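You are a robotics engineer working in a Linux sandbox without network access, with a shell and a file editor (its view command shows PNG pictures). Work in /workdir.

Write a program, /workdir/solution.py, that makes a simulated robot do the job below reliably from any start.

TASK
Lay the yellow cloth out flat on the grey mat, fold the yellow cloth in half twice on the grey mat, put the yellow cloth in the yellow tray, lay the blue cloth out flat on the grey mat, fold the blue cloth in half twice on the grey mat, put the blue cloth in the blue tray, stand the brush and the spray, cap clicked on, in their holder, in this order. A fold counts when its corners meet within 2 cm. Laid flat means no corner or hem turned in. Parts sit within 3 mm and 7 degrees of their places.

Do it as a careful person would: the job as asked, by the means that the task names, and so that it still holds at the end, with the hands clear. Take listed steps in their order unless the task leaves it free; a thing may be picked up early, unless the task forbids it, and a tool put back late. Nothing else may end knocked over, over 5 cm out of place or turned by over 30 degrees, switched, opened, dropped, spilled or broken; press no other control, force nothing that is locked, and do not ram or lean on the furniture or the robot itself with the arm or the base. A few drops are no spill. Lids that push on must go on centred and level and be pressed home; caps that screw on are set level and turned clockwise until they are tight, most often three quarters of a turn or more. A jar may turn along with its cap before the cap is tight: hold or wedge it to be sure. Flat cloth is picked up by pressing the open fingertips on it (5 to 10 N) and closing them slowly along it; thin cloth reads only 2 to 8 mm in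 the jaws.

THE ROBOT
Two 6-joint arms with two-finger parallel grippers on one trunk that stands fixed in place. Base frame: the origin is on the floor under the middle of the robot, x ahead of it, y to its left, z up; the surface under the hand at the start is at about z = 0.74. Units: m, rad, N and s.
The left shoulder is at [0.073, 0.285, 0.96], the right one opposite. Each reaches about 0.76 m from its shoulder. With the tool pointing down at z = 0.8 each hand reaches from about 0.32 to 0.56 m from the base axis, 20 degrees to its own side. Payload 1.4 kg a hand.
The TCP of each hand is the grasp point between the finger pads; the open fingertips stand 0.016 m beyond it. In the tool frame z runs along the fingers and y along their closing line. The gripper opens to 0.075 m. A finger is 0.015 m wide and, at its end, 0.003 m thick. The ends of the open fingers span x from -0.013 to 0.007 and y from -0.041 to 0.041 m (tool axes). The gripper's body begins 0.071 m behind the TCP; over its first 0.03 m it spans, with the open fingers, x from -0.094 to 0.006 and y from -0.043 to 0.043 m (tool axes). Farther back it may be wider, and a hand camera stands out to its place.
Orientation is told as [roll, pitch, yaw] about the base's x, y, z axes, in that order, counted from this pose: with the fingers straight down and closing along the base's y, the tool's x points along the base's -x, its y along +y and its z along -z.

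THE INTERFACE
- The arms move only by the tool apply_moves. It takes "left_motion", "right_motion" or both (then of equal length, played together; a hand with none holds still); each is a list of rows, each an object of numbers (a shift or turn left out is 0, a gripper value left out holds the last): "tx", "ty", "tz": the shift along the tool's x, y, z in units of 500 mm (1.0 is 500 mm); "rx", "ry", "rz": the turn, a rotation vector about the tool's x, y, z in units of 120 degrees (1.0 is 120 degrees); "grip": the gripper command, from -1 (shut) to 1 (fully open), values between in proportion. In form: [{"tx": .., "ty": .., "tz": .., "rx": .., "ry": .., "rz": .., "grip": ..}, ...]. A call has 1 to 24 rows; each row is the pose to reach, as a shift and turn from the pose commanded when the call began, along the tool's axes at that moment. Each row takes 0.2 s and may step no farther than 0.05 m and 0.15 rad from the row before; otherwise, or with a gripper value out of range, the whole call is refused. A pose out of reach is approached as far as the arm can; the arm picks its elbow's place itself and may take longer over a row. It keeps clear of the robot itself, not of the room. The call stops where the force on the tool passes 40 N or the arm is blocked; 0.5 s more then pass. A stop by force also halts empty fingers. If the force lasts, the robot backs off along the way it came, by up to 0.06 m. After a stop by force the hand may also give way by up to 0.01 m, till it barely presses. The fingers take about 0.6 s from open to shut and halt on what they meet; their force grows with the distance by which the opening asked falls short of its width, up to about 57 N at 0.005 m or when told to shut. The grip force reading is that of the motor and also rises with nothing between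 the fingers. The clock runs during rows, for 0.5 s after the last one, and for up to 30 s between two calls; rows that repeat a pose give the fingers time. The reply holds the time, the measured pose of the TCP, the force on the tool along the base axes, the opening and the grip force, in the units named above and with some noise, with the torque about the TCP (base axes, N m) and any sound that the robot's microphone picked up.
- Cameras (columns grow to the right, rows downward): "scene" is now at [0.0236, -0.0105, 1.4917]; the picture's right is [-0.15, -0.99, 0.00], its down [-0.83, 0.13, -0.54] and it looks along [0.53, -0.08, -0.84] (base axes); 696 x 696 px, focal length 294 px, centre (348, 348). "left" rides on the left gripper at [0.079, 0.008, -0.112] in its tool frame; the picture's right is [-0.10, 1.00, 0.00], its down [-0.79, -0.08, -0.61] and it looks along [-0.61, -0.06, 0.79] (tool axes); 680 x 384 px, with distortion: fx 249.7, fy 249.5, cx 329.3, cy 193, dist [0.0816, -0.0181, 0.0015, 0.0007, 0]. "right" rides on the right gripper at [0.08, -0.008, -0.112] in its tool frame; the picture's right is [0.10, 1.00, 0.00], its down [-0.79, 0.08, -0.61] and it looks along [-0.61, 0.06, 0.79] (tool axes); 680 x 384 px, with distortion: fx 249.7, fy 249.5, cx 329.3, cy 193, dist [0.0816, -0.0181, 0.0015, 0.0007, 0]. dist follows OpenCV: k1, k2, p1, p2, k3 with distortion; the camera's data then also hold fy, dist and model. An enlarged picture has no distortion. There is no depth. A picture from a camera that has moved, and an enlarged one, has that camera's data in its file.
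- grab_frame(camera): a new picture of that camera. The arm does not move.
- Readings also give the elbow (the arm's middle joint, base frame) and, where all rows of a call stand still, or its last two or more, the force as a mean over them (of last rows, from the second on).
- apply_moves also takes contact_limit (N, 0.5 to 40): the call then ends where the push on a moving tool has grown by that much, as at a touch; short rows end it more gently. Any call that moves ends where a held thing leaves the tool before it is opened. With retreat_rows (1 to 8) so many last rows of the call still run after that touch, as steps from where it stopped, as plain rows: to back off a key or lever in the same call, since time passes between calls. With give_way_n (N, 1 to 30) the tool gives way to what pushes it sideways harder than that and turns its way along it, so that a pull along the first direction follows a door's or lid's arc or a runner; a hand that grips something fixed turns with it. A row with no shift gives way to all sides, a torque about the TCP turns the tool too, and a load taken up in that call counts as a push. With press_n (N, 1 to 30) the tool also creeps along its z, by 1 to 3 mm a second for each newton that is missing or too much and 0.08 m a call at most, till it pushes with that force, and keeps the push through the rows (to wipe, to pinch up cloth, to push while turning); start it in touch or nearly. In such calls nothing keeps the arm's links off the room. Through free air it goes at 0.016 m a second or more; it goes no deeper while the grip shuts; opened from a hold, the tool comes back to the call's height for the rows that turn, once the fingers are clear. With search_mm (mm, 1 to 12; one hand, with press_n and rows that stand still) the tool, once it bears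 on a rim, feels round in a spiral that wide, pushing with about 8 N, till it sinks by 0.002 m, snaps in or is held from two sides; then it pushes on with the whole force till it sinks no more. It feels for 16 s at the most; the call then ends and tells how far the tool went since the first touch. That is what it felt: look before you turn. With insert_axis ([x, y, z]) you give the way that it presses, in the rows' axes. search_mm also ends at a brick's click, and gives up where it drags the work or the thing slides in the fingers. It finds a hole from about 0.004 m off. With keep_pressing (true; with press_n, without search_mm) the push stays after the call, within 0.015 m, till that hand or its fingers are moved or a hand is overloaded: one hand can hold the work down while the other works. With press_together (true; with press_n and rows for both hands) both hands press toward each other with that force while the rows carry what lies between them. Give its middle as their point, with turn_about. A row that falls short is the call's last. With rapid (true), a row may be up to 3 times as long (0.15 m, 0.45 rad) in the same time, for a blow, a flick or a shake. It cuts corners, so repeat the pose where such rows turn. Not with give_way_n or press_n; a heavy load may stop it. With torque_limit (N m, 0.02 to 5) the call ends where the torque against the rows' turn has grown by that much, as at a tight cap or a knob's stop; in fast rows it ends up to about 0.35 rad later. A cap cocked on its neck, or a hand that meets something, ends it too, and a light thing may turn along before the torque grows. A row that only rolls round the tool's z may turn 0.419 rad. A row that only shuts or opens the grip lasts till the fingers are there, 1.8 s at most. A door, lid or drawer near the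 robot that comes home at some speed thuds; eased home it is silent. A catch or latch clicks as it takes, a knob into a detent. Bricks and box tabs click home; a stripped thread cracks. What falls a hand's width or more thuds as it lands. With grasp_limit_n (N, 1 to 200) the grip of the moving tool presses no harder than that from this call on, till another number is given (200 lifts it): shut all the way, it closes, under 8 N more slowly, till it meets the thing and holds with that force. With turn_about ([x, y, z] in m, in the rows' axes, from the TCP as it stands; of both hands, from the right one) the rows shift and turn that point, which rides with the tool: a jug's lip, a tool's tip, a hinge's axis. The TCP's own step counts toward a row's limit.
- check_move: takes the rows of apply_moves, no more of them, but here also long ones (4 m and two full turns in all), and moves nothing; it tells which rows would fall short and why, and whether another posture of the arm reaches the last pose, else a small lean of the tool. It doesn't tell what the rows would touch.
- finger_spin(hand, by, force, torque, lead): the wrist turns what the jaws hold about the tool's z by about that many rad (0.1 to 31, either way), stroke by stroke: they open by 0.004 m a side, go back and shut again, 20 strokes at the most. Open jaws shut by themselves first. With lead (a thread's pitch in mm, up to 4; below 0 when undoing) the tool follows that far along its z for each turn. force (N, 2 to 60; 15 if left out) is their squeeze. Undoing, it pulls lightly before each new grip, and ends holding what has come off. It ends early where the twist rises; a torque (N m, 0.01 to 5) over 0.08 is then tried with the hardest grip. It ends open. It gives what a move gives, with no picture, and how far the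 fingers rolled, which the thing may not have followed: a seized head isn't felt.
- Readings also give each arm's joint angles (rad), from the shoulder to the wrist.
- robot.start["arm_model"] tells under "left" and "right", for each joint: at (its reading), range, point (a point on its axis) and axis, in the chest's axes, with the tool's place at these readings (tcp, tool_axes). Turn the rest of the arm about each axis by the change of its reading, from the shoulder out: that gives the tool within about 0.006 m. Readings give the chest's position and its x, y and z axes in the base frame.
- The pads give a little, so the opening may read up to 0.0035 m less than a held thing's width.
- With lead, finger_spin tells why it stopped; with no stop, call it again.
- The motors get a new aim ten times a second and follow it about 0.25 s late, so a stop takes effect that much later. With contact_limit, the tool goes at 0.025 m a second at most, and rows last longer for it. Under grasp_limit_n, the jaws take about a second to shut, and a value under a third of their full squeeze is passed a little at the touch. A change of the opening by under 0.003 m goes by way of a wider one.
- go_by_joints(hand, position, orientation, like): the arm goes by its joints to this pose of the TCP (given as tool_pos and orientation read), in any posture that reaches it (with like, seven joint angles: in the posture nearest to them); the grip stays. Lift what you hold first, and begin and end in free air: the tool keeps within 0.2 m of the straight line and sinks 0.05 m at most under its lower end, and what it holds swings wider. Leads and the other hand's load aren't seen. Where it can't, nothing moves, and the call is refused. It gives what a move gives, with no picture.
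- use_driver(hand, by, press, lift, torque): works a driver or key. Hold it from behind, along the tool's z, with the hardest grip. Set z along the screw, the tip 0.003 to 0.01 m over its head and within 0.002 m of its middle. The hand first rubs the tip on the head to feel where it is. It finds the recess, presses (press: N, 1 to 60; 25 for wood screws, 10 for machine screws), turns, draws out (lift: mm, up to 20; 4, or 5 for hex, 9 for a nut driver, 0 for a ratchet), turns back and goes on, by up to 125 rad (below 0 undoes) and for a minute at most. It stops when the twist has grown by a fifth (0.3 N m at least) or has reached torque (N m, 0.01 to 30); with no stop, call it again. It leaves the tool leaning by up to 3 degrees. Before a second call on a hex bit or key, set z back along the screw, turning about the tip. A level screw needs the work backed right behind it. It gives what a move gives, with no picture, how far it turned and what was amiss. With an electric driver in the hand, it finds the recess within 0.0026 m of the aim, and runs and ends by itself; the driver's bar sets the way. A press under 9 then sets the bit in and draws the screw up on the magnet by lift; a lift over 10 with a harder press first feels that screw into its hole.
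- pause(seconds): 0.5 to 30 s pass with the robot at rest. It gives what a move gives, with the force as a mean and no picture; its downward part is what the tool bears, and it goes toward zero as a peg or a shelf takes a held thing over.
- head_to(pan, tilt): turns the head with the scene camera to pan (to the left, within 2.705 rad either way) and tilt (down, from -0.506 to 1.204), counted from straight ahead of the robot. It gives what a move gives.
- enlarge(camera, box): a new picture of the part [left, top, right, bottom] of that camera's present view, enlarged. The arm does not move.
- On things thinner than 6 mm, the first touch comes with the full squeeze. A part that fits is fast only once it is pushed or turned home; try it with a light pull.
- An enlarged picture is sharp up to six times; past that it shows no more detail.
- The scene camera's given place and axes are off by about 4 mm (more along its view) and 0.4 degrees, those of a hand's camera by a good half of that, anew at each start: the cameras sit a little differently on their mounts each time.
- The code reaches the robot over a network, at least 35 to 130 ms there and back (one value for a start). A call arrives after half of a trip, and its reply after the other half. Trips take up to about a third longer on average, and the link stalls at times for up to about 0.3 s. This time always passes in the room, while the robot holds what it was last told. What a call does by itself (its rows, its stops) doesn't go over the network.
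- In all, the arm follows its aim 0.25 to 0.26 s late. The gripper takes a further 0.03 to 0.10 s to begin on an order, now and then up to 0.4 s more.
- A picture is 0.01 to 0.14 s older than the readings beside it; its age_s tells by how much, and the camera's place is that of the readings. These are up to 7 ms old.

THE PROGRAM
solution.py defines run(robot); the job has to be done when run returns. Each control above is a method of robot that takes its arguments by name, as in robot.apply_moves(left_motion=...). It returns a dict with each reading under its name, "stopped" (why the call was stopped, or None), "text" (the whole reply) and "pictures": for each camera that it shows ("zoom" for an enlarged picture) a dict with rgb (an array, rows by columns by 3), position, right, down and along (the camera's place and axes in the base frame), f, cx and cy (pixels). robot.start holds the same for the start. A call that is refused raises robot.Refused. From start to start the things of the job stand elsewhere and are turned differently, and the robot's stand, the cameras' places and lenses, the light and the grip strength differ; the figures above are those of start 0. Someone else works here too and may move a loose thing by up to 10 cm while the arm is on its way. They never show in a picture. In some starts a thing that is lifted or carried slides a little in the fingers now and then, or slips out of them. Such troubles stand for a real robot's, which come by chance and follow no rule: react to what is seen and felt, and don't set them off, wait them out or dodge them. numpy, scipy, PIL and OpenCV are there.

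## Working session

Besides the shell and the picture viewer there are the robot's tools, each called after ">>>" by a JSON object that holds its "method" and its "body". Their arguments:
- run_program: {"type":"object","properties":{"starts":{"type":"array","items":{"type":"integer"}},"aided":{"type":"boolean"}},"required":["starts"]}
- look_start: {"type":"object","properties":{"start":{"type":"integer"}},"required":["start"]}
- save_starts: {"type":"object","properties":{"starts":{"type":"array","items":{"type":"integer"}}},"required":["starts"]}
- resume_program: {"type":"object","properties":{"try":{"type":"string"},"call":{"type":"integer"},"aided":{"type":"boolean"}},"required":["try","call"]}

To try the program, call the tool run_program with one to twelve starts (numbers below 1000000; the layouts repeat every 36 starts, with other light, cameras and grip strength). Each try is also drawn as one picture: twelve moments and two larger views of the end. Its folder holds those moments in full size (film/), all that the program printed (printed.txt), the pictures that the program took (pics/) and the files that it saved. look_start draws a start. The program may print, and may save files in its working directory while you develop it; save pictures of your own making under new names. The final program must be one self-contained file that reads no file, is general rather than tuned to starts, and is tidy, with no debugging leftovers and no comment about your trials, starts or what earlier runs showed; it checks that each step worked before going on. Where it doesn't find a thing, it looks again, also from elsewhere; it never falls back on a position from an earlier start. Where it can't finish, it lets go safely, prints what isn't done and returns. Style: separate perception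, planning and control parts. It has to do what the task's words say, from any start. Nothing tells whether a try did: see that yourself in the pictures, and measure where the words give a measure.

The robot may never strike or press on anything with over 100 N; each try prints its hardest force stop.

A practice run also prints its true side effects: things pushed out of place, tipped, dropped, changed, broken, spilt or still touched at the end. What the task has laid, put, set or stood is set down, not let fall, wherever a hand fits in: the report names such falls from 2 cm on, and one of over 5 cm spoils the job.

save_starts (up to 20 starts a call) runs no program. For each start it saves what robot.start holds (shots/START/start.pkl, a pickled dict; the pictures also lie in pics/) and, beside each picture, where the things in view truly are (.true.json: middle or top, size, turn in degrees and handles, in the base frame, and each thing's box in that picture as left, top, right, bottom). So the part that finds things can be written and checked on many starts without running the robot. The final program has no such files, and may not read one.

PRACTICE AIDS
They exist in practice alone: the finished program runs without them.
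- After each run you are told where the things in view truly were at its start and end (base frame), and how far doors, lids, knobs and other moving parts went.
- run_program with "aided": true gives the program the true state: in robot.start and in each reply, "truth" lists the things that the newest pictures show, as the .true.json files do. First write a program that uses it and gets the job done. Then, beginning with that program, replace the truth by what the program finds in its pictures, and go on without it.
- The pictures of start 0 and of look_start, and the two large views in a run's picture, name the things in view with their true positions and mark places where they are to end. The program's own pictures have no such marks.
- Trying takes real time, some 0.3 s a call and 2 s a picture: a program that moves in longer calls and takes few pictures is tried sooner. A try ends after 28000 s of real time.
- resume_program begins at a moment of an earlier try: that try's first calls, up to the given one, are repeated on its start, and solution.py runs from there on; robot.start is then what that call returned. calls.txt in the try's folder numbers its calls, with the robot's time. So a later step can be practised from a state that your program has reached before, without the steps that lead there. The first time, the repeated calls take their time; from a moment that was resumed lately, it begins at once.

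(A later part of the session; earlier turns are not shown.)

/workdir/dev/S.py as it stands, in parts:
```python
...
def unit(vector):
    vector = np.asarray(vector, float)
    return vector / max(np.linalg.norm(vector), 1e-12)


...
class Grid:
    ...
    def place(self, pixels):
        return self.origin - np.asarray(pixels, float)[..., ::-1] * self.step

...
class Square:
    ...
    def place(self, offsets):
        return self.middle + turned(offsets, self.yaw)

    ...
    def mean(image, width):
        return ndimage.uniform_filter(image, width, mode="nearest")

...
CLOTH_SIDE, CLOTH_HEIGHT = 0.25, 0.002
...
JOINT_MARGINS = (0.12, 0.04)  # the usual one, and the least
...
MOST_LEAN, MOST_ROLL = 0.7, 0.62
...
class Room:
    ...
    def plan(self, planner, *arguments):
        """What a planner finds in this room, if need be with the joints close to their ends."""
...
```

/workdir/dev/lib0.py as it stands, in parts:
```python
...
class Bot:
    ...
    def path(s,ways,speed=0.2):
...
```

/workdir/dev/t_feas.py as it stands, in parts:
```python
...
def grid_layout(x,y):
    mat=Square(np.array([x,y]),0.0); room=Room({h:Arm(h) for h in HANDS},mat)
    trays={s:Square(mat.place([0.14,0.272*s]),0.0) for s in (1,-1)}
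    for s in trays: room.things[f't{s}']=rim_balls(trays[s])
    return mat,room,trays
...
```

```bash
cd /workdir && cat dev/t_feas.py | head -50; grep -E "Square|TRAY|SEEN|BODY|brush" runs/071_start121/log.txt | cut -c1-170 | head -24; grep -B8 -A3 "! 551" runs/071_start123/log.txt | cut -c1-220
```

```text
"""Feasibility of the cloth plans over all layouts, with synthetic cloths."""
import sys,json,time,os
sys.path.insert(0,'/workdir/dev'); from S import *
os.chdir('/tmp')
def synth(corners):
    mid=np.mean(corners,0)
    v=View(dict(rgb=np.zeros((400,400,3),np.uint8),position=[*mid,1.74],right=[0,-1,0],down=[-1,0,0],along=[0,0,-1],f=1000,cx=200,cy=200))
    cv2.fillPoly(v.rgb,[np.round(v.project([at(c,0.002) for c in corners])*8).astype(np.int32)],(230,190,30),shift=3)
    c=find_cloth(v,'yellow'); return c,Quad(c)
def rect(mid,yaw,a,b): return np.array([mid+turned(s*[a/2,b/2],yaw) for s in SQUARE])
def layout(no):
    T={t['name']:t for t in json.load(open(f'/workdir/shots/{no}/pics/000_scene.true.json'))['things']}
    mat=Square(np.array(T['grey mat']['top'][:2]),0.0); room=Room({h:Arm(h) for h in HANDS},mat)
    trays={s:Square(mat.place([0.14,0.272*s]),0.0) for s in (1,-1)}
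    for s in trays: room.things[f't{s}']=rim_balls(trays[s])
    for n,r,h in (('screen spray',0.016,0.092),('dust brush',0.013,0.094),('spray cap',0.012,0.029)):
        if n in T: room.things[n]=column_balls(T[n]['centre'][:2],r,h)
    return mat,room,trays,T
def grid_layout(x,y):
    mat=Square(np.array([x,y]),0.0); room=Room({h:Arm(h) for h in HANDS},mat)
    trays={s:Square(mat.place([0.14,0.272*s]),0.0) for s in (1,-1)}
    for s in trays: room.things[f't{s}']=rim_balls(trays[s])
    return mat,room,trays
def ramp_of(p): return round((norm(np.mean([p.way[-9][h].tip[:2]-p.way[-7][h].tip[:2] for h in HANDS],0))+0.02)/0.11,1)
if __name__=='__main__':
  for x,y in itertools.product([float(a) for a in sys.argv[1:]],(-0.04,0.01,0.06,0.11,0.16)):
    mat,room,trays=grid_layout(x,y); t=time.time(); out=[]
    cl,q=synth(rect(mat.middle,0.02,0.25,0.25))
    for side in (1,-1):
        p=room.plan(plan_first_fold,cl,q,trays[side]); out+=['| f1',p and ramp_of(p)]
        if not p: continue
        ends=np.mean([p.way[-3][h].tip[:2] for h in HANDS],0); mid=ends-p.onward*(0.104-0.0625)
        _,p2,w=room.plan(plan_second_fold,mid+np.array([[1,-2],[1,2],[-1,2],[-1,-2]])*0.0625,trays[side]); (h,pp),=p2.pinches.items()
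        out+=[(mid-mat.middle).round(2),h[0],round(float(pp.lean),1),'endtilt',round(np.degrees(p2.way[-3][h].R[2,1])),'wipe',w and [(h[0],round(float(x.lean),1)) for h,x in w.items()]]
        p3=room.plan(plan_stow,mid+[0.0625,0],unit(p2.onward-[1,0]),trays[side])
        out+=['st',p3 and (int(round(np.degrees(heading(p3.onward)))),round(float(list(p3.pinches.values())[0].lean),1))]
    print(mat.middle,*out,f'{time.time()-t:.0f}s',flush=True)
/workdir/runs/071_start121 Square(middle=array([0.5393, 0.1073]), yaw=0.0) [#34 t=41.2 real=31]
 TRAY yellow [0.142 0.272] -0.0
 TRAY blue [ 0.139 -0.272] -0.0
look {'brush': [0.438, -0.2778, 0.0], 'spray': [0.4097, -0.393, 0.0], 'cap': [0.4092, -0.2267, 0.0]} [#37 t=41.2 real=34]
SEEN yellow heap d003 A=246 len [160, 207, 128, 161] cgap [30, 27, 22, 11] hgap 25 tips [0.0, 0.0, 0.0, 0.0] over 204 [#39 t=41.2 real=36]
SEEN yellow drag d005 A=618 len [259, 248, 241, 253] cgap [2, 20, 1, 17] hgap 7 tips [1.0, 0.0, 0.9, 0.0] over 30 [#52 t=60.5 real=54]
SEEN yellow shift d007 A=633 len [259, 252, 245, 253] cgap [1, 8, 2, 16] hgap 2 tips [1.0, 0.3, 0.8, 0.0] over 11 [#66 t=76.8 real=67]
SEEN yellow hang d009 A=632 len [257, 249, 251, 252] cgap [1, 7, 1, 17] hgap 5 tips [0.9, 1.0, 0.9, 0.0] over -25 [#85 t=106.8 real=102]
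SEEN yellow corner_wipe d011 A=625 len [251, 246, 251, 257] cgap [7, 1, 13, 1] hgap 6 tips [1.0, 1.0, 0.0, 0.9] over -25 [#95 t=119.5 real=112]
SEEN yellow turn d013 A=530 len [255, 205, 252, 213] cgap [14, 1, 6, 6] hgap 4 tips [0.0, 1.0, 0.3, 0.9] over -11 [#109 t=143.0 real=139]
SEEN yellow corner_wipe d015 A=529 len [250, 206, 254, 214] cgap [10, 1, 6, 5] hgap 4 tips [0.0, 0.9, 0.2, 0.9] over -13 [#121 t=159.5 real=150]
SEEN yellow hang d017 A=647 len [255, 252, 255, 256] cgap [8, 2, 3, 1] hgap 3 tips [0.0, 1.0, 0.7, 1.0] over -34 [#142 t=190.1 real=183]
SEEN yellow corner_wipe d019 A=644 len [253, 251, 256, 256] cgap [7, 2, 3, 1] hgap 2 tips [0.2, 1.0, 0.7, 1.0] over -34 [#152 t=203.9 real=196]
SEEN yellow hang d021 A=644 len [252, 256, 253, 255] cgap [1, 3, 2, 6] hgap 2 tips [1.0, 0.5, 1.0, 0.2] over -24 [#171 t=235.2 real=231]
SEEN yellow corner_wipe d023 A=642 len [252, 257, 254, 253] cgap [1, 3, 2, 6] hgap 2 tips [1.0, 0.6, 1.0, 0.2] over -24 [#181 t=248.3 real=241]
SEEN yellow hang d025 A=639 len [255, 255, 256, 247] cgap [7, 1, 3, 2] hgap 7 tips [0.4, 1.0, 0.5, 1.0] over -33 [#202 t=280.9 real=275]
SEEN yellow hang d027 A=646 len [257, 254, 256, 252] cgap [7, 1, 4, 1] hgap 4 tips [0.2, 0.9, 0.5, 1.0] over -32 [#221 t=311.9 real=317]
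SEEN yellow corner_wipe d029 A=645 len [255, 253, 256, 254] cgap [9, 1, 4, 2] hgap 4 tips [0.3, 0.9, 0.5, 1.0] over -32 [#231 t=324.8 real=328]
SEEN yellow hang d031 A=632 len [250, 251, 258, 247] cgap [5, 1, 4, 3] hgap 5 tips [0.3, 1.0, 0.5, 1.0] over -35 [#251 t=357.4 real=365]
SEEN yellow hang d033 A=641 len [255, 252, 258, 250] cgap [6, 0, 5, 2] hgap 5 tips [0.6, 1.0, 0.4, 1.0] over -31 [#272 t=389.9 real=402]
SEEN yellow hang d035 A=641 len [255, 253, 257, 250] cgap [7, 0, 4, 2] hgap 6 tips [0.4, 1.0, 0.5, 1.0] over -30 [#294 t=422.1 real=435]
SEEN yellow hang d037 A=644 len [257, 252, 256, 252] cgap [6, 1, 4, 2] hgap 4 tips [0.4, 1.0, 0.5, 1.0] over -32 [#314 t=454.3 real=470]
SEEN yellow hang d039 A=637 len [256, 254, 256, 245] cgap [5, 2, 4, 2] hgap 6 tips [0.6, 1.0, 0.5, 1.0] over -32 [#335 t=486.9 real=504]
SEEN yellow hang d041 A=613 len [230, 256, 255, 252] cgap [0, 3, 3, 9] hgap 6 tips [0.9, 0.6, 1.0, 0.6] over -33 [#356 t=525.2 real=544]
 closed l [0.491 0.269] z=1.5 tilt=-0.2 w=1.5 g=51 F=[0. 0. 7.] | r [0.494 0.046] z=0.8 tilt=0.1 w=1.6 g=49 F=[-4. -3. 11.] t=737.8 #533
 carried l [0.469 0.304] z=9.6 tilt=0.0 w=1.5 g=50 F=[-4. -1.  0.] | r [0.47  0.079] z=11.5 tilt=-0.8 w=1.6 g=50 F=[-7. -4.  1.] t=746.4 #535
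 carried l [0.473 0.304] z=12.2 tilt=0.0 w=18.0 g=0 F=[-5. -1.  0.] | r [0.472 0.076] z=10.3 tilt=0.3 w=17.9 g=0 F=[-6. -3. -0.] t=749.3 #538
 carried l [0.496 0.305] z=13.3 tilt=-0.1 w=18.0 g=0 F=[-8. -0.  2.] | r [0.496 0.076] z=7.8 tilt=-3.8 w=17.9 g=0 F=[10.  8. -3.] t=750.5 #539
SEEN yellow fold1 d069 A=333 len [255, 135, 252, 128] cgap [3, 4, 8, 1] hgap 4 tips [0.4, 0.9, 0.2, 0.9] over -9 [#545 t=755.3 real=814]
STATE 2
VARIANT 0.042 0.045
 fold2 -88.0 {'left': ([0.414, 0.301], 0.3)} True
   ! 551 apply_moves stopped in row 3 (left hand): the force on the tool passed its limit at 40 N (the readings are from after the stop); the commanded pose is now the measured one []
 landed 12.0 l [0.412 0.301] z=1.7 tilt=-2.5 w=51.6 g=0 F=[-1. -0.  0.] t=762.5 #551 miss [[-2.2, -0.3]]
 closed l [0.411 0.278] z=0.7 tilt=-1.0 w=6.9 g=13 F=[-0.  3. 14.] t=764.9 #552
 squeezed l [0.411 0.278] z=0.7 tilt=-1.0 w=6.9 g=13 F=[ 0.  4. 13.] t=765.6 #553
```

```bash
cd /workdir && cat > /tmp/t1.py <<'EOF'
import sys; sys.path.insert(0,'/workdir/dev')
from t_feas import *
for x,y in ((0.533,0.11),(0.5393,0.1073),(0.545,0.11),(0.545,0.06),(0.545,0.01),(0.545,-0.04),(0.545,0.16)):
  mat,room,trays=grid_layout(x,y)
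  for side in (1,-1):
    out=[]
    strip = np.array([[1, -2], [1, 2], [-1, 2], [-1, -2]]) * CLOTH_SIDE / 3.7
    for dx in (-0.1,-0.09,-0.06):
      for dy in (-0.035,-0.028,0,0.028,0.035):
        c=mat.place([dx,dy])+strip
        st=room.plan(plan_stow,c[:2].mean(0),unit(np.array([-1,-side])),trays[side])
        p=room.plan(plan_second_fold,c,trays[side])
        out.append(('S' if st else '-')+(f'{list(p[1].pinches)[0][0]}{list(p[1].pinches.values())[0].lean:.1f}' if p else '----'))
      out.append('|')
    print(x,y,side,*out)
print(JOINT_MARGINS,MOST_LEAN)
EOF
python3 /tmp/t1.py
```

```text
0.533 0.11 1 Sl0.7 Sl0.7 Sl0.7 Sl0.5 Sl0.6 | Sl0.7 Sl0.7 Sl0.7 Sl0.6 Sl0.5 | Sl0.6 Sl0.6 Sl0.7 Sl0.6 Sl0.6 |
0.533 0.11 -1 Sl0.2 Sl0.2 Sl0.1 Sl0.1 Sl0.1 | Sl0.3 Sl0.2 Sl0.1 Sl0.1 Sl0.1 | Sl0.4 Sl0.4 Sl0.3 ----- ----- |
0.5393 0.1073 1 Sl0.7 Sl0.7 Sl0.7 Sl0.6 Sl0.5 | Sl0.5 Sl0.7 Sl0.7 Sl0.6 Sl0.6 | Sl0.6 Sl0.6 Sl0.7 Sl0.7 Sl0.6 |
0.5393 0.1073 -1 Sl0.3 Sl0.2 Sl0.1 Sl0.1 Sl0.1 | Sl0.3 Sl0.3 Sl0.2 Sl0.1 Sl0.1 | Sl0.4 Sl0.4 Sl0.3 ----- ----- |
0.545 0.11 1 Sl0.7 Sl0.7 Sl0.7 Sl0.6 Sl0.5 | Sl0.6 Sl0.7 Sl0.7 Sl0.6 Sl0.6 | Sl0.6 Sl0.6 Sl0.7 Sl0.7 Sl0.7 |
0.545 0.11 -1 Sl0.3 Sl0.3 Sl0.2 Sl0.1 Sl0.1 | Sl0.3 Sl0.3 Sl0.2 Sl0.1 Sl0.1 | Sl0.4 Sl0.4 Sl0.3 ----- ----- |
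0.545 0.06 1 Sl0.5 Sl0.7 Sl0.6 Sl0.7 Sl0.6 | Sl0.6 Sl0.5 Sl0.6 Sl0.7 Sl0.7 | Sl0.7 Sl0.6 Sl0.7 Sl0.6 Sl0.6 |
0.545 0.06 -1 Sl0.5 Sl0.5 Sl0.3 Sl0.2 Sl0.2 | Sl0.5 Sl0.5 Sl0.4 Sl0.3 Sl0.2 | Sl0.6 Sl0.6 Sl0.5 Sl0.4 Sl0.4 |
0.545 0.01 1 Sr0.5 Sr0.5 Sr0.7 Sl0.7 Sl0.7 | Sr0.5 Sr0.6 Sr0.7 Sl0.7 Sl0.7 | Sr0.6 Sr0.7 Sl0.7 Sl0.6 Sl0.6 |
0.545 0.01 -1 Sr0.5 Sl0.7 Sl0.6 Sl0.4 Sl0.4 | Sr0.6 Sl0.7 Sl0.6 Sl0.5 Sl0.4 | Sr0.7 Sr0.7 Sl0.7 Sl0.6 Sl0.5 |
0.545 -0.04 1 Sr0.3 Sr0.3 Sr0.4 Sr0.5 Sr0.6 | Sr0.3 Sr0.3 Sr0.5 Sr0.6 Sr0.6 | Sr0.4 Sr0.5 Sr0.6 Sr0.7 Sr0.7 |
0.545 -0.04 -1 Sr0.7 Sr0.6 Sr0.7 Sl0.7 Sl0.6 | Sr0.6 Sr0.6 Sr0.7 Sl0.7 Sl0.7 | Sr0.6 Sr0.7 Sr0.6 Sr0.7 Sl0.7 |
0.545 0.16 1 Sl0.6 Sl0.6 Sl0.6 Sl0.4 Sl0.4 | Sl0.6 Sl0.6 Sl0.6 Sl0.5 Sl0.4 | Sl0.7 Sl0.7 Sl0.6 Sl0.6 Sl0.5 |
0.545 0.16 -1 Sl0.1 Sl0.1 Sl0.1 ----- ----- | Sl0.1 Sl0.1 ----- ----- ----- | ----- ----- ----- ----- ----- |
(0.12, 0.04) 0.7
```

```bash
cd /workdir && wc -l src/*.py && cat src/45_clothplan.py
```

```text
    26 src/00_head.py
   265 src/10_geometry.py
   167 src/20_calib.py
   375 src/30_cloth.py
   248 src/35_items.py
   215 src/40_plan.py
   421 src/45_clothplan.py
   151 src/47_itemplan.py
   297 src/50_control.py
    49 src/60_setup.py
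   213 src/70_clothhands.py
   134 src/75_itemhand.py
   280 src/80_clothjob.py
   127 src/85_itemjob.py
    37 src/90_job.py
  3005 total
# ----------------------------------------------------------------------------
# Planning: spreading, folding and stowing a cloth
# ----------------------------------------------------------------------------

HEM_INSET = 0.009  # of the outer fingertip from both hems at a corner
SKIM_INSET = 0.028  # of a pinch from the outline, where the lower layers are to be left lying
HANGING = CLOTH_SIDE - HEM_INSET - PINCH_OPENING  # the length of the cloth below the hands
TAUT = 0.012  # how much farther apart than the hem is long the soft arms are told to go
DRAG_HEIGHT, UNHOOK_HEIGHT, STOW_HEIGHT = 0.055, 0.125, 0.05
UNHOOK_GAP = 0.042  # a pinch nearer to a tray draws the cloth tight round its rim
WIPE_HEIGHT = 0.0045  # of the wiping finger at the end of its stroke
EDGE_ROLL = 0.045  # lowers the finger that slides along the mat
EDGE_GAP = 0.01  # from the cloth, at which that finger is set down
FOLD_INSET = 0.014  # of a fold's pinch from the edge
FOLD_LEAD = 0.002  # by which the half that ends on top gains on the other
END_SHARE = 0.6  # of the way from the spine to the hems, at which the once-folded cloth's end is taken
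END_HELD = 0.04  # how much of that end the jaws gather
END_ROLLS = (0.8, 0.65, 0.5, 0.25, 0.0)  # by which the hand turns along with that end, as far as it can
OVERSHOOT = 0.015  # by which it is carried farther, as the outer layer lags
RAMPS = (1.0, 0.55)  # shares of the full run-up for a shallow touchdown


@dataclass
class Carry:
    """A pinch by one or both hands, and the way they then go."""
    pinches: dict
    way: list  # poses per hand, step by step
    onward: np.ndarray  # the direction in which the cloth is laid down


@dataclass
class Grasp:
    """Two places by which to hang a cloth, whose bulk lies left of the line from the first to the second."""
    places: np.ndarray
    ways: np.ndarray  # the direction of the held edge from each place
    opening: float
    gap: float  # between the hands
    widest: float  # the gap up to which they feel for the cloth to come taut


@dataclass
class Hang(Carry):
    """A carry with the cloth taut between the hands; its way down is planned once the gap between them is known."""
    grasp: Grasp
    yaws: dict
    end: np.ndarray  # where the middle between the hands ends
    ramp: float  # how much of the run-up for a shallow touchdown there is room for
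    flipped: bool  # whether the cloth is laid on its other face

    def stations(self, gap):
        """The way down: the tail meets the table at a shallow angle, so that it is drawn out and not tucked under."""
        steps = [(HANGING + 0.03 + 0.06 * self.ramp, HANGING + 0.035), (HANGING + 0.02 + 0.055 * self.ramp, HANGING + 0.006),
                 (HANGING + 0.005 * self.ramp, HANGING - 0.022), (0.075, 0.06)]
        return [(self.end - self.onward * short, height, gap, 0.0) for short, height in steps]


@dataclass
class Slide:
    """Shut fingertips that press on the cloth and shift it."""
    pinches: dict
    shifts: dict


def pair_way(room, stations, yaws, leans):
    """Both hands' poses along stations of (middle, height, gap, turn), or None."""
    way = []
    for middle, height, gap, turn in stations:
        points = {hand: at(middle + SIDE[hand] * gap / 2 * along(np.pi / 2 + turn), height) for hand in HANDS}
        holds = pair_of_holds(room, points, {hand: yaws[hand] + turn for hand in HANDS},
                              {hand: leans[hand] * along(yaws[hand] + turn) for hand in HANDS})
        if holds is None:
            return None
        way.append({hand: hold.pose() for hand, hold in holds.items()})
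    halfway = ({hand: a[hand].towards(b[hand], 0.5) for hand in HANDS} for a, b in zip(way, way[1:]))
    return way if all(map(room.apart, halfway)) else None


def rising(start, end, count=3):
    """Stations from one to the other that gain their height and their gap early."""
    return [tuple(a + (min(1.0, 1.5 * share) if k in (1, 2) else share) * (b - a) for k, (a, b) in enumerate(zip(start, end)))
            for share in np.linspace(0, 1, count + 1)]


def station_of(pinches, height):
    left, right = (pinches[hand].place for hand in HANDS)
    return (left + right) / 2, height, norm(left - right), wrap(heading(left - right) - np.pi / 2)


def flat_places(mat):
    """Where a flat cloth is best laid: on the mat, or else near it."""
    y = np.clip(0.0, mat.middle[1] - 0.012, mat.middle[1] + 0.012)
    return [np.array([mat.middle[0] + x, y]) for x in (-0.005, -0.02, 0.012, -0.035, 0.03, 0.055, -0.06, 0.08)]


def hem_grasp(hem):
    inward = np.array([left_of(hem.ways[0]), -left_of(hem.ways[1])])
    gap = min(CLOTH_SIDE, hem.length + 0.04) - 2 * HEM_INSET
    return Grasp(hem.ends + HEM_INSET * hem.ways + (HEM_INSET + PINCH_OPENING / 2) * inward, hem.ways, PINCH_OPENING, gap, gap)


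def skim_grasps(cloth, held):
    """Grasps of the top layer alone, the best first: wide, far off the cloth's middle, and not at the edge last held."""
    options = []
    for a, b in itertools.permutations(cloth.core(SKIM_INSET), 2):
        way, gap = unit(b - a), min(norm(b - a), 0.2)
        offset = left_of(way) @ (cloth.middle - a)
        if gap > 0.085 and offset > -0.005:
            grasp = Grasp((a + b) / 2 + np.outer([-gap / 2, gap / 2], way), np.array([way, -way]), SKIM_OPENING, gap + TAUT, 0.26)
            options.append((gap + 2 * offset - 0.05 * np.clip(-held @ left_of(way), 0.0, 1.0) ** 4, grasp))
    return sorted(options, key=lambda option: -option[0])


def hanging_pinches(room, cloth, grasp, way):
    """Pinches for laying the held edge away from the robot (way 1) or toward it (-1), with cost and yaws; or None."""
    places, ways = (dict(zip(HANDS, pair[::-int(way)])) for pair in (grasp.places, grasp.ways))
    if abs(wrap(heading(places["left"] - places["right"]) - np.pi / 2)) > 1.75:
        return None
    options = {}
    for hand in HANDS:
        best = heading(ways[hand])
        options[hand] = pinch_options(room, hand, cloth, places[hand], best + np.add.outer([0, np.pi], [-0.5, -0.25, 0, 0.25, 0.5]).ravel(),
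                                      lambda yaw: 8 * wrap(yaw - best, np.pi) ** 2 + 1.7 * (np.cos(yaw - best) < 0), grasp.opening)
    pair = pair_of_pinches(room, options)
    return pair and (*pair, {hand: wrap(pair[1][hand].yaw - heading(ways[hand]) - SIDE[hand] * np.pi / 2) for hand in HANDS})


def spreading(room, hand, inner, yaw, onward):
    """Ways to open the jaws on the table while the inner finger stays at this place."""
    anchor = -np.sign(left_of(along(yaw)) @ onward)
    end = inner - anchor * PINCH_OPENING / 2 * left_of(along(yaw))
    rows = leaning_pinches(room, hand, [inner - 0.035 * onward, end], yaw, anchor=anchor)
    return [row[-1] for row in rows if abs(row[-1].yaw - yaw) < 1e-6]


def plain_way_down(room, hang, gap):
    """The way down, with this gap, to where the jaws just open; or None."""
    return pair_way(room, hang.stations(gap) + [(hang.end, 0.012, gap, 0.0)], hang.yaws, dict.fromkeys(HANDS, 0.1))


def plan_laying(room, hang, gap):
    """The way down with this gap between the hands, and the pinches (if any) that are undone at its end; or None."""
    if hang.flipped:
        way = plain_way_down(room, hang, gap)
        return way and (way, {})
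    spreads = [spreading(room, hand, hang.end + [0, SIDE[hand] * gap / 2], hang.yaws[hand], hang.onward) for hand in HANDS]
    spread = next((dict(zip(HANDS, pair)) for pair in itertools.product(*spreads)
                   if room.apart({hand: pinch.pose(0, 0) for hand, pinch in zip(HANDS, pair)})), None)
    way = spread and pair_way(room, hang.stations(gap), hang.yaws, {hand: spread[hand].lean for hand in HANDS})
    return way and (way, spread)


def plan_hang(room, cloth, grasp, flipped=False):
    """Lift the cloth by this grasp and lay it down on the mat. Returns the cost and the plan, or None."""
    plans = []
    for way in (1.0, -1.0):
        pair = hanging_pinches(room, cloth, grasp, -way if flipped else way)
        for ramp, (rank, target) in itertools.product(RAMPS, enumerate(flat_places(room.mat))) if pair else ():
            cost, pinches, yaws = pair
            onward, start = np.array([way, 0.0]), station_of(pinches, 0.04)
            hang = Hang(pinches, [], onward, grasp, yaws, target + onward * (HANGING - CLOTH_SIDE / 2), ramp, flipped)
            laying = plan_laying(room, hang, grasp.gap)
            hang.way = laying and pair_way(room, rising(start, hang.stations(grasp.gap + TAUT)[0]), yaws,
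                                           {hand: laying[1][hand].lean if laying[1] else 0.1 for hand in HANDS})
            if hang.way:
                plans.append((cost + 0.1 * rank + 2 * (1 - ramp) + 0.3 * abs(start[3]), hang))
                break
    return min(plans, key=lambda plan: plan[0], default=None)


def one_handed(room, hand, pinch, route, onward):
    """The carry along a route of (place, height, turn), or None."""
    holds = [reachable_hold(room, hand, at(place, height), pinch.yaw + turn) for place, height, turn in route]
    if all(holds) and all(room.way_in({hand: pose}) is not None for pose in (pinch.pose(0.04), holds[-1].pose())):
        return Carry({hand: pinch}, [{hand: hold.pose()} for hold in holds], onward)
    return None


def plan_drag(room, hand, cloth, corner, end):
    """Draw the cloth by a corner to this place; or None."""
    onward, best = unit(end - corner.place), heading(corner.inward) + np.pi / 2
    turn = wrap(heading(onward) - heading(-corner.inward))
    options = pinch_options(room, hand, cloth, corner.place,
                            [best + more + half for more in (-0.6, -0.3, 0, 0.3, 0.6) for half in (0, np.pi)],
                            lambda yaw: 2 * wrap(yaw - best, np.pi) ** 2, NARROW_OPENING)
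    plans = (one_handed(room, hand, pinch, [(pinch.place, DRAG_HEIGHT, 0.0), (end - 0.02 * onward, DRAG_HEIGHT, turn), (end, 0.012, turn)], onward)
             for _, pinch in options[:8])
    return next(filter(None, plans), None)


def plan_unhook(room, cloth, tray):
    """Lift the cloth's top layer straight up off a tray that it lies on or in, and draw it onto the mat; or None."""
    side, rim = np.sign(tray.middle[1] - room.mat.middle[1]), contact(cloth, tray)
    hand, places = "left" if side > 0 else "right", cloth.places(0.02)
    beyond = abs(tray.offset(places)).max(1) - TRAY_HALF
    places = places[beyond > UNHOOK_GAP if (beyond > UNHOOK_GAP).any() else beyond < -UNHOOK_GAP]
    if not len(places):
        return None
    place = places[np.linalg.norm(places - rim, axis=1).argmin()]
    for turn, beyond in itertools.product((0.0, 0.5, -0.5, 1.0, -1.0), (0.08, 0.04, 0.0, -0.05)):
        end = room.mat.place([-0.01, -side * beyond])
        onward, clear = unit(end - place), place + 0.04 * unit(place - rim) + 0.04 * unit(end - place)
        route = [((place + rim) / 2, 0.045, 0.0), (rim, 0.075, 0.0), (rim, UNHOOK_HEIGHT, 0.0), (clear, UNHOOK_HEIGHT, 0.0),
                 (clear + 0.11 * onward, DRAG_HEIGHT, 0.0), (end - 0.02 * onward, DRAG_HEIGHT, 0.0), (end, 0.02, 0.0)]
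        for pinch, in leaning_pinches(room, hand, [place], azimuth(room, hand, place) + turn, opening=SKIM_OPENING)[:2]:
            plan = one_handed(room, hand, pinch, route, onward)
            if plan:
                return plan
    return None


def sweeps(cloth, end, things):
    """Whether the cloth would be drawn over one of these places on its way."""
    hull = cv2.convexHull(np.vstack([cloth.outline[::5], end]).astype(np.float32))
    return any(cv2.pointPolygonTest(hull, (float(x), float(y)), True) > -0.008 for x, y in things)


def plan_opening_drag(room, cloth, things, shunned):
    """The drag onto the mat that is likeliest to open the cloth, rather not by a corner at the shunned places; or None."""
    options = []
    for corner in cloth.corners:
        merit = 0.5 * corner.quality + 0.2 * (2.2 - corner.angle) - sum(norm(corner.place - place) < 0.04 for place in shunned)
        for offset in itertools.product(np.arange(-0.12, 0.13, 0.04), repeat=2):
            end = room.mat.place(offset)
            way = unit(end - corner.place)
            if norm(end - corner.place) > 0.08 and corner.angle < 2.3:
                cost = 6 * norm(end - 0.17 * way - room.mat.middle) - unit(corner.place - cloth.middle) @ way - merit
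                options.append((cost + sweeps(cloth, end, things), corner, end))
    tried = []
    for _, corner, end in sorted(options, key=lambda option: option[0]):
        for hand in sorted(HANDS, key=lambda hand: -SIDE[hand] * (corner.place[1] + end[1] / 2)):
            base = room.arms[hand].base[:2]
            if max(norm(end - base), norm(corner.place - base) - 0.04) < 0.6 and tried.count((corner.index, hand)) < 4:
                tried.append((corner.index, hand))
                plan = plan_drag(room, hand, cloth, corner, end)
                if plan:
                    return plan
    return None


def plan_slide(room, spots, shifts):
    """Both hands' fingertips on these two spots, to go on by these shifts; or None."""
    plans = []
    for order in ((0, 1), (1, 0)):
        if spots[order[0]][1] < spots[order[1]][1] - 0.06:
            continue
        options = {hand: [] for hand in HANDS}
        for (hand, k), turn in itertools.product(zip(HANDS, order), (0, -0.5, 0.5, -1.0, 1.0)):
            yaw = azimuth(room, hand, spots[k]) + turn
            place = spots[k] + 0.004 * along(yaw)
            options[hand] += [(2 * (pinch.lean - 0.15) ** 2 + 0.2 * abs(turn), pinch) for pinch, _ in
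                              leaning_pinches(room, hand, [place, place + shifts[k]], yaw, opening=0.0) if pinch.lean > 0.05]
        pair = pair_of_pinches(room, {hand: sorted(found, key=lambda option: option[0]) for hand, found in options.items()})
        moves = {hand: shifts[k] for hand, k in zip(HANDS, order)}
        if pair and room.apart({hand: pinch.pose().moved(np.r_[moves[hand], 0.0]) for hand, pinch in pair[1].items()}):
            plans.append((pair[0], Slide(pair[1], moves)))
    return min(plans, key=lambda plan: plan[0])[1] if plans else None


def plan_unsnag(room, hand):
    """Lay a cloth that hangs from a parked hand across the mat, where the other hand can pin it; or None."""
    middle = np.array([min(room.mat.middle[0], 0.45), np.clip(room.mat.middle[1], -0.02, 0.08)])
    onward, parked = np.array([0.0, SIDE[hand]]), parking_pose(hand)
    slide = plan_slide(room, [middle + 0.14 * onward, middle], np.zeros((2, 2)))
    above = parked.moved(np.r_[middle - 0.03 * onward - parked.tip[:2], 0.0])
    return slide and Carry(slide.pinches, [{hand: above}, {hand: above.moved(-0.15 * UP)}, {hand: slide.pinches[hand].pose(0.015)}], onward)


def spot_within(cloth, start, way):
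    """The first place from start along this way that has room for a fingertip on the cloth."""
    places = start + np.outer(np.arange(-0.01, 0.09, 0.001), way)
    return places[(cloth.grid.look_up(cloth.depth, places) > 0.008).argmax()]


def plan_stretch(room, cloth, quad):
    """Pin one end of the shortest side and pull at the other, nearer to the pleat, to draw that out; or None."""
    k = int(quad.lengths.argmin())
    a, b, beyond_b, beyond_a = np.roll(quad.corners, -k, 0)
    if cloth.pleat_share(a, b) > 0.5:
        a, b, beyond_a, beyond_b = b, a, beyond_b, beyond_a
    for pulled, pinned in ((0.05, 0.05), (0.05, 0.25), (0.25, 0.25), (0.25, 0.5), (0.5, 0.5), (0.05, 0.6), (0.25, 0.9)):
        start, opposite, pin = a + pulled * (beyond_a - a), b + pulled * (beyond_b - b), b + pinned * (beyond_b - b)
        way, missing = unit(start - opposite), CLOTH_SIDE - norm(start - opposite)
        for back in (0.0, 0.06) if missing > 0.003 else ():
            spots = [spot_within(cloth, start, -way), spot_within(cloth, pin + (0.012 + back) * way, way)]
            plan = plan_slide(room, spots, [(missing + 0.006) * way, np.zeros(2)])
            if plan:
                return plan
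    return None


def plan_corner_pull(room, cloth, quad, k):
    """Pin the cloth and pull a rumpled corner out along the diagonal; or None."""
    start, way = quad.corners[k], quad.inward(k)
    pull = -(min(quad.corner_gaps[k], 0.03) + 0.006) * way
    plans = (plan_slide(room, [spot_within(cloth, start, way), start + far * turned(way, angle)], [pull, np.zeros(2)])
             for far, angle in ((0.25, 0.0), (0.18, 0.0), (0.2, 0.45), (0.2, -0.45)))
    return next(filter(None, plans), None)


def plan_wipe(room, edge, inward, inset):
    """A pinch to open toward this place of the outline, one finger pinning the cloth and the other wiping it out; or None."""
    options, opening = [], float(np.clip(inset, PINCH_OPENING, 0.07))
    for hand, half, turn in itertools.product(HANDS, (1, -1), (0.0, 0.35, -0.35)):
        way = turned(inward, turn)
        pinned = edge + inset * way
        rows = leaning_pinches(room, hand, [pinned, pinned - opening / 2 * way], heading(way) - half * np.pi / 2,
                               opening=opening, anchor=half, roll=-half * WIPE_HEIGHT / opening)
        options += [(abs(wrap(pinch.yaw - azimuth(room, hand, pinned))) + 2 * abs(pinch.lean - 0.1) + 4 * abs(turn), hand, pinch)
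                    for _, pinch in rows]
    plans = ({hand: pinch} for _, hand, pinch in sorted(options, key=lambda option: option[0])[:6]
             if room.way_in({hand: pinch.pose(0.04, 0.0)}) is not None)
    return next(plans, None)


def plan_corner_wipe(room, cloth, quad, k):
    return plan_wipe(room, quad.corners[k], quad.inward(k), max(PINCH_OPENING, 2 * quad.corner_gaps[k] + 0.02))


def skew_of(quad, mat):
    return wrap(heading(quad.midpoints[0] - quad.midpoints[2]) - mat.yaw, np.pi / 2)


def plan_shift(room, cloth, quad):
    """Draw the spread cloth toward the mat's middle, and square with it, by the two corners that lead; or None."""
    way = flat_places(room.mat)[0] - quad.middle
    k = quad.facing(way)
    ends = [(quad.corners[j], quad.inward(j)) for j in (k, (k + 1) % 4)]
    for share, inset in itertools.product((1.0, 0.5), (0.0, 0.2)):
        shift, turn = share * unit(way) * min(norm(way), 0.09), -share * np.clip(skew_of(quad, room.mat), -0.3, 0.3)
        spots = [spot_within(cloth, corner + inset * (other - corner), inward) for (corner, inward), (other, _) in zip(ends, ends[::-1])]
        plan = plan_slide(room, spots, [quad.middle + shift + turned(spot - quad.middle, turn) - spot for spot in spots])
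        if plan:
            return plan
    return None


def fold_pinches(room, left, right):
    """Pinches that close across the line between these ends; or None."""
    options = {}
    for hand, end, way in zip(HANDS, (left, right), (unit(right - left), unit(left - right))):
        rows = leaning_pinches(room, hand, [end + FOLD_INSET * way], heading(way), opening=NARROW_OPENING)
        options[hand] = sorted(((2 * (pinch.lean - 0.15) ** 2, pinch) for pinch, in rows), key=lambda option: option[0])
    pair = pair_of_pinches(room, options)
    return pair and pair[1]


def plan_fold(room, pinches, target, onward, ramp):
    """Lift a cloth double by pinches on its middle line and lay it down with its middle at target; or None."""
    start, pleat = station_of(pinches, 0.03), NARROW_OPENING / 2
    gap, turn = start[2] + 0.003, start[3] + wrap(heading(onward) - start[3], np.pi)
    length = CLOTH_SIDE / 2 - pleat
    end = target + onward * (length - CLOTH_SIDE / 4)
    steps = [(length + 0.11 * ramp, length + 0.02), (length + 0.015 + 0.05 * ramp, length + 0.003), (length + 0.02, length - 0.015),
             (length / 2 + 0.03, length / 2), (0.055, 0.03), (0.016, 0.026), (0.0, 0.009),
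             (-0.004, 0.013), (-pleat - 0.008, 0.014)]  # the open jaws topple the pleat, clear of the upper layer
    stations = [(end - onward * short, height, gap, turn) for short, height in steps]
    yaws, leans = ({hand: value(pinch) for hand, pinch in pinches.items()}
                   for value in (lambda pinch: pinch.yaw - start[3], lambda pinch: pinch.lean))
    way = (pair_way(room, stations[:1], yaws, leans) and pair_way(room, stations[-1:], yaws, leans)
           and pair_way(room, rising((start[0], length + 0.025, gap, start[3]), stations[0], 2) + stations[1:], yaws, leans))
    return way and Carry(pinches, [{hand: pinch.pose(0.03) for hand, pinch in pinches.items()}] + way, onward)


def plan_first_fold(room, cloth, quad, tray):
    """Fold the flat cloth and lay it on the mat where a hand can fold it again and draw it to the tray; or None."""
    far_left, near_left, near_right, far_right = np.roll(quad.corners, -quad.facing(np.array([0.0, 1.0])), 0)
    pinches = fold_pinches(room, *np.array([cloth.halfway(near_left, far_left), cloth.halfway(near_right, far_right)]) - [FOLD_LEAD, 0.0])
    targets = room.mat.place(list(itertools.product(np.arange(-0.09, 0.1, 0.03), (-0.028, 0.0, 0.028))))
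    strip = np.array([[1, -2], [1, 2], [-1, 2], [-1, -2]]) * CLOTH_SIDE / 3.7
    seconds = ((plan_second_fold(room, target + strip, tray), target) for target in targets if pinches and 0.37 < target[0] < 0.48)
    options = [(second[0] + 0.5 * (1 - ramp), ramp, target) for second, target in seconds if second for ramp in RAMPS]
    plans = (plan_fold(room, pinches, target, along(0.0), ramp) for _, ramp, target in sorted(options, key=lambda option: option[0]))
    return next(filter(None, plans), None)


def edge_pinches(room, hand, edge, inward, held):
    """Pinches that gather all layers from outside this place of the outline, against a finger that stays so far within."""
    pinches, opening = [], held + EDGE_GAP
    for yaw in sorted(heading(inward) + np.array([1, -1]) * np.pi / 2, key=lambda yaw: abs(wrap(yaw - azimuth(room, hand, edge)))):
        anchor, place = np.sign(left_of(along(yaw)) @ inward), edge + (held - opening / 2) * inward + 0.002 * along(yaw)
        pinches += [pinch for pinch, in leaning_pinches(room, hand, [place], yaw, opening=opening, anchor=anchor, roll=anchor * EDGE_ROLL)]
    return pinches


def plan_second_fold(room, corners, tray):
    """Turn one end of the once-folded cloth, whose corners are given from its spine on, over onto the other; or None.

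    Returns the cost, the carry and the wipe that opens the held edge. The closed corner is to face the tray.
    """
    ends = corners[:2] + END_SHARE * (corners[:1:-1] - corners[:2])
    start, end = sorted(ends, key=lambda place: norm(place - tray.middle))
    onward, spine = unit(end - start), corners[:2].mean(0)
    root, run = start + END_HELD * onward, norm(end - start) - 2 * END_HELD + OVERSHOOT
    steps = [(0.1 * run, 0.03, 0.15), (0.29 * run, 0.06, 0.45), (0.5 * run, 0.075, 0.8), (0.75 * run, 0.062, 1.0),
             (0.95 * run, 0.036, 1.0), (run, 0.015, 1.0), (run + 0.01, 0.019, 1.0), (run + 0.045, 0.019, 0.8)]
    options = [(abs(pinch.lean - 0.1) + 3 * (END_ROLLS[0] - roll), hand, pinch, roll)
               for hand in HANDS for pinch in edge_pinches(room, hand, start, onward, END_HELD) for roll in END_ROLLS]
    for cost, hand, pinch, roll in sorted(options, key=lambda option: option[0]):
        way = [tip_pose(at(root + far * onward, height), tilted(-share * roll * onward) @ pinch.pose().R) for far, height, share in steps]
        if room.allows(hand, *way[::-1]) and room.way_in({hand: pinch.pose(0.04)}) is not None:
            return (plan_stow(room, spine, unit(onward - unit(spine - corners.mean(0))), tray)
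                    and (cost, Carry({hand: pinch}, [{hand: pose} for pose in way], onward), plan_wipe(room, end, -onward, 0.06)))
    return None


def plan_stow(room, corner, inward, tray):
    """Gather the folded cloth's closed corner from outside, and draw it over the rim and along the tray's diagonal; or None."""
    hand = "left" if tray.middle[1] > room.mat.middle[1] else "right"
    onward = max((unit(turned(c, tray.yaw)) for c in SQUARE), key=lambda way: way @ unit(tray.middle - corner - 0.1 * inward))
    held, turn = PINCH_OPENING - EDGE_GAP, wrap(heading(onward) - heading(-inward))
    end = tray.middle + onward * (CLOTH_SIDE / 8 ** 0.5 - held + 0.024)
    for pinch in edge_pinches(room, hand, corner, inward, held):
        start = pinch.pose(0.03, 0.0).tip[:2]
        route = [(start - 0.015 * inward, STOW_HEIGHT, 0.0), (end - 0.2 * onward, STOW_HEIGHT, turn),
                 (end - 0.08 * onward, STOW_HEIGHT, turn), (end - 0.015 * onward, 0.034, turn), (end, TRAY_FLOOR + 0.008, turn)]
        if (start - route[1][0]) @ onward > 0:
            del route[1]
        plan = one_handed(room, hand, pinch, route, onward)
        if plan:
            return plan
    return None
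```

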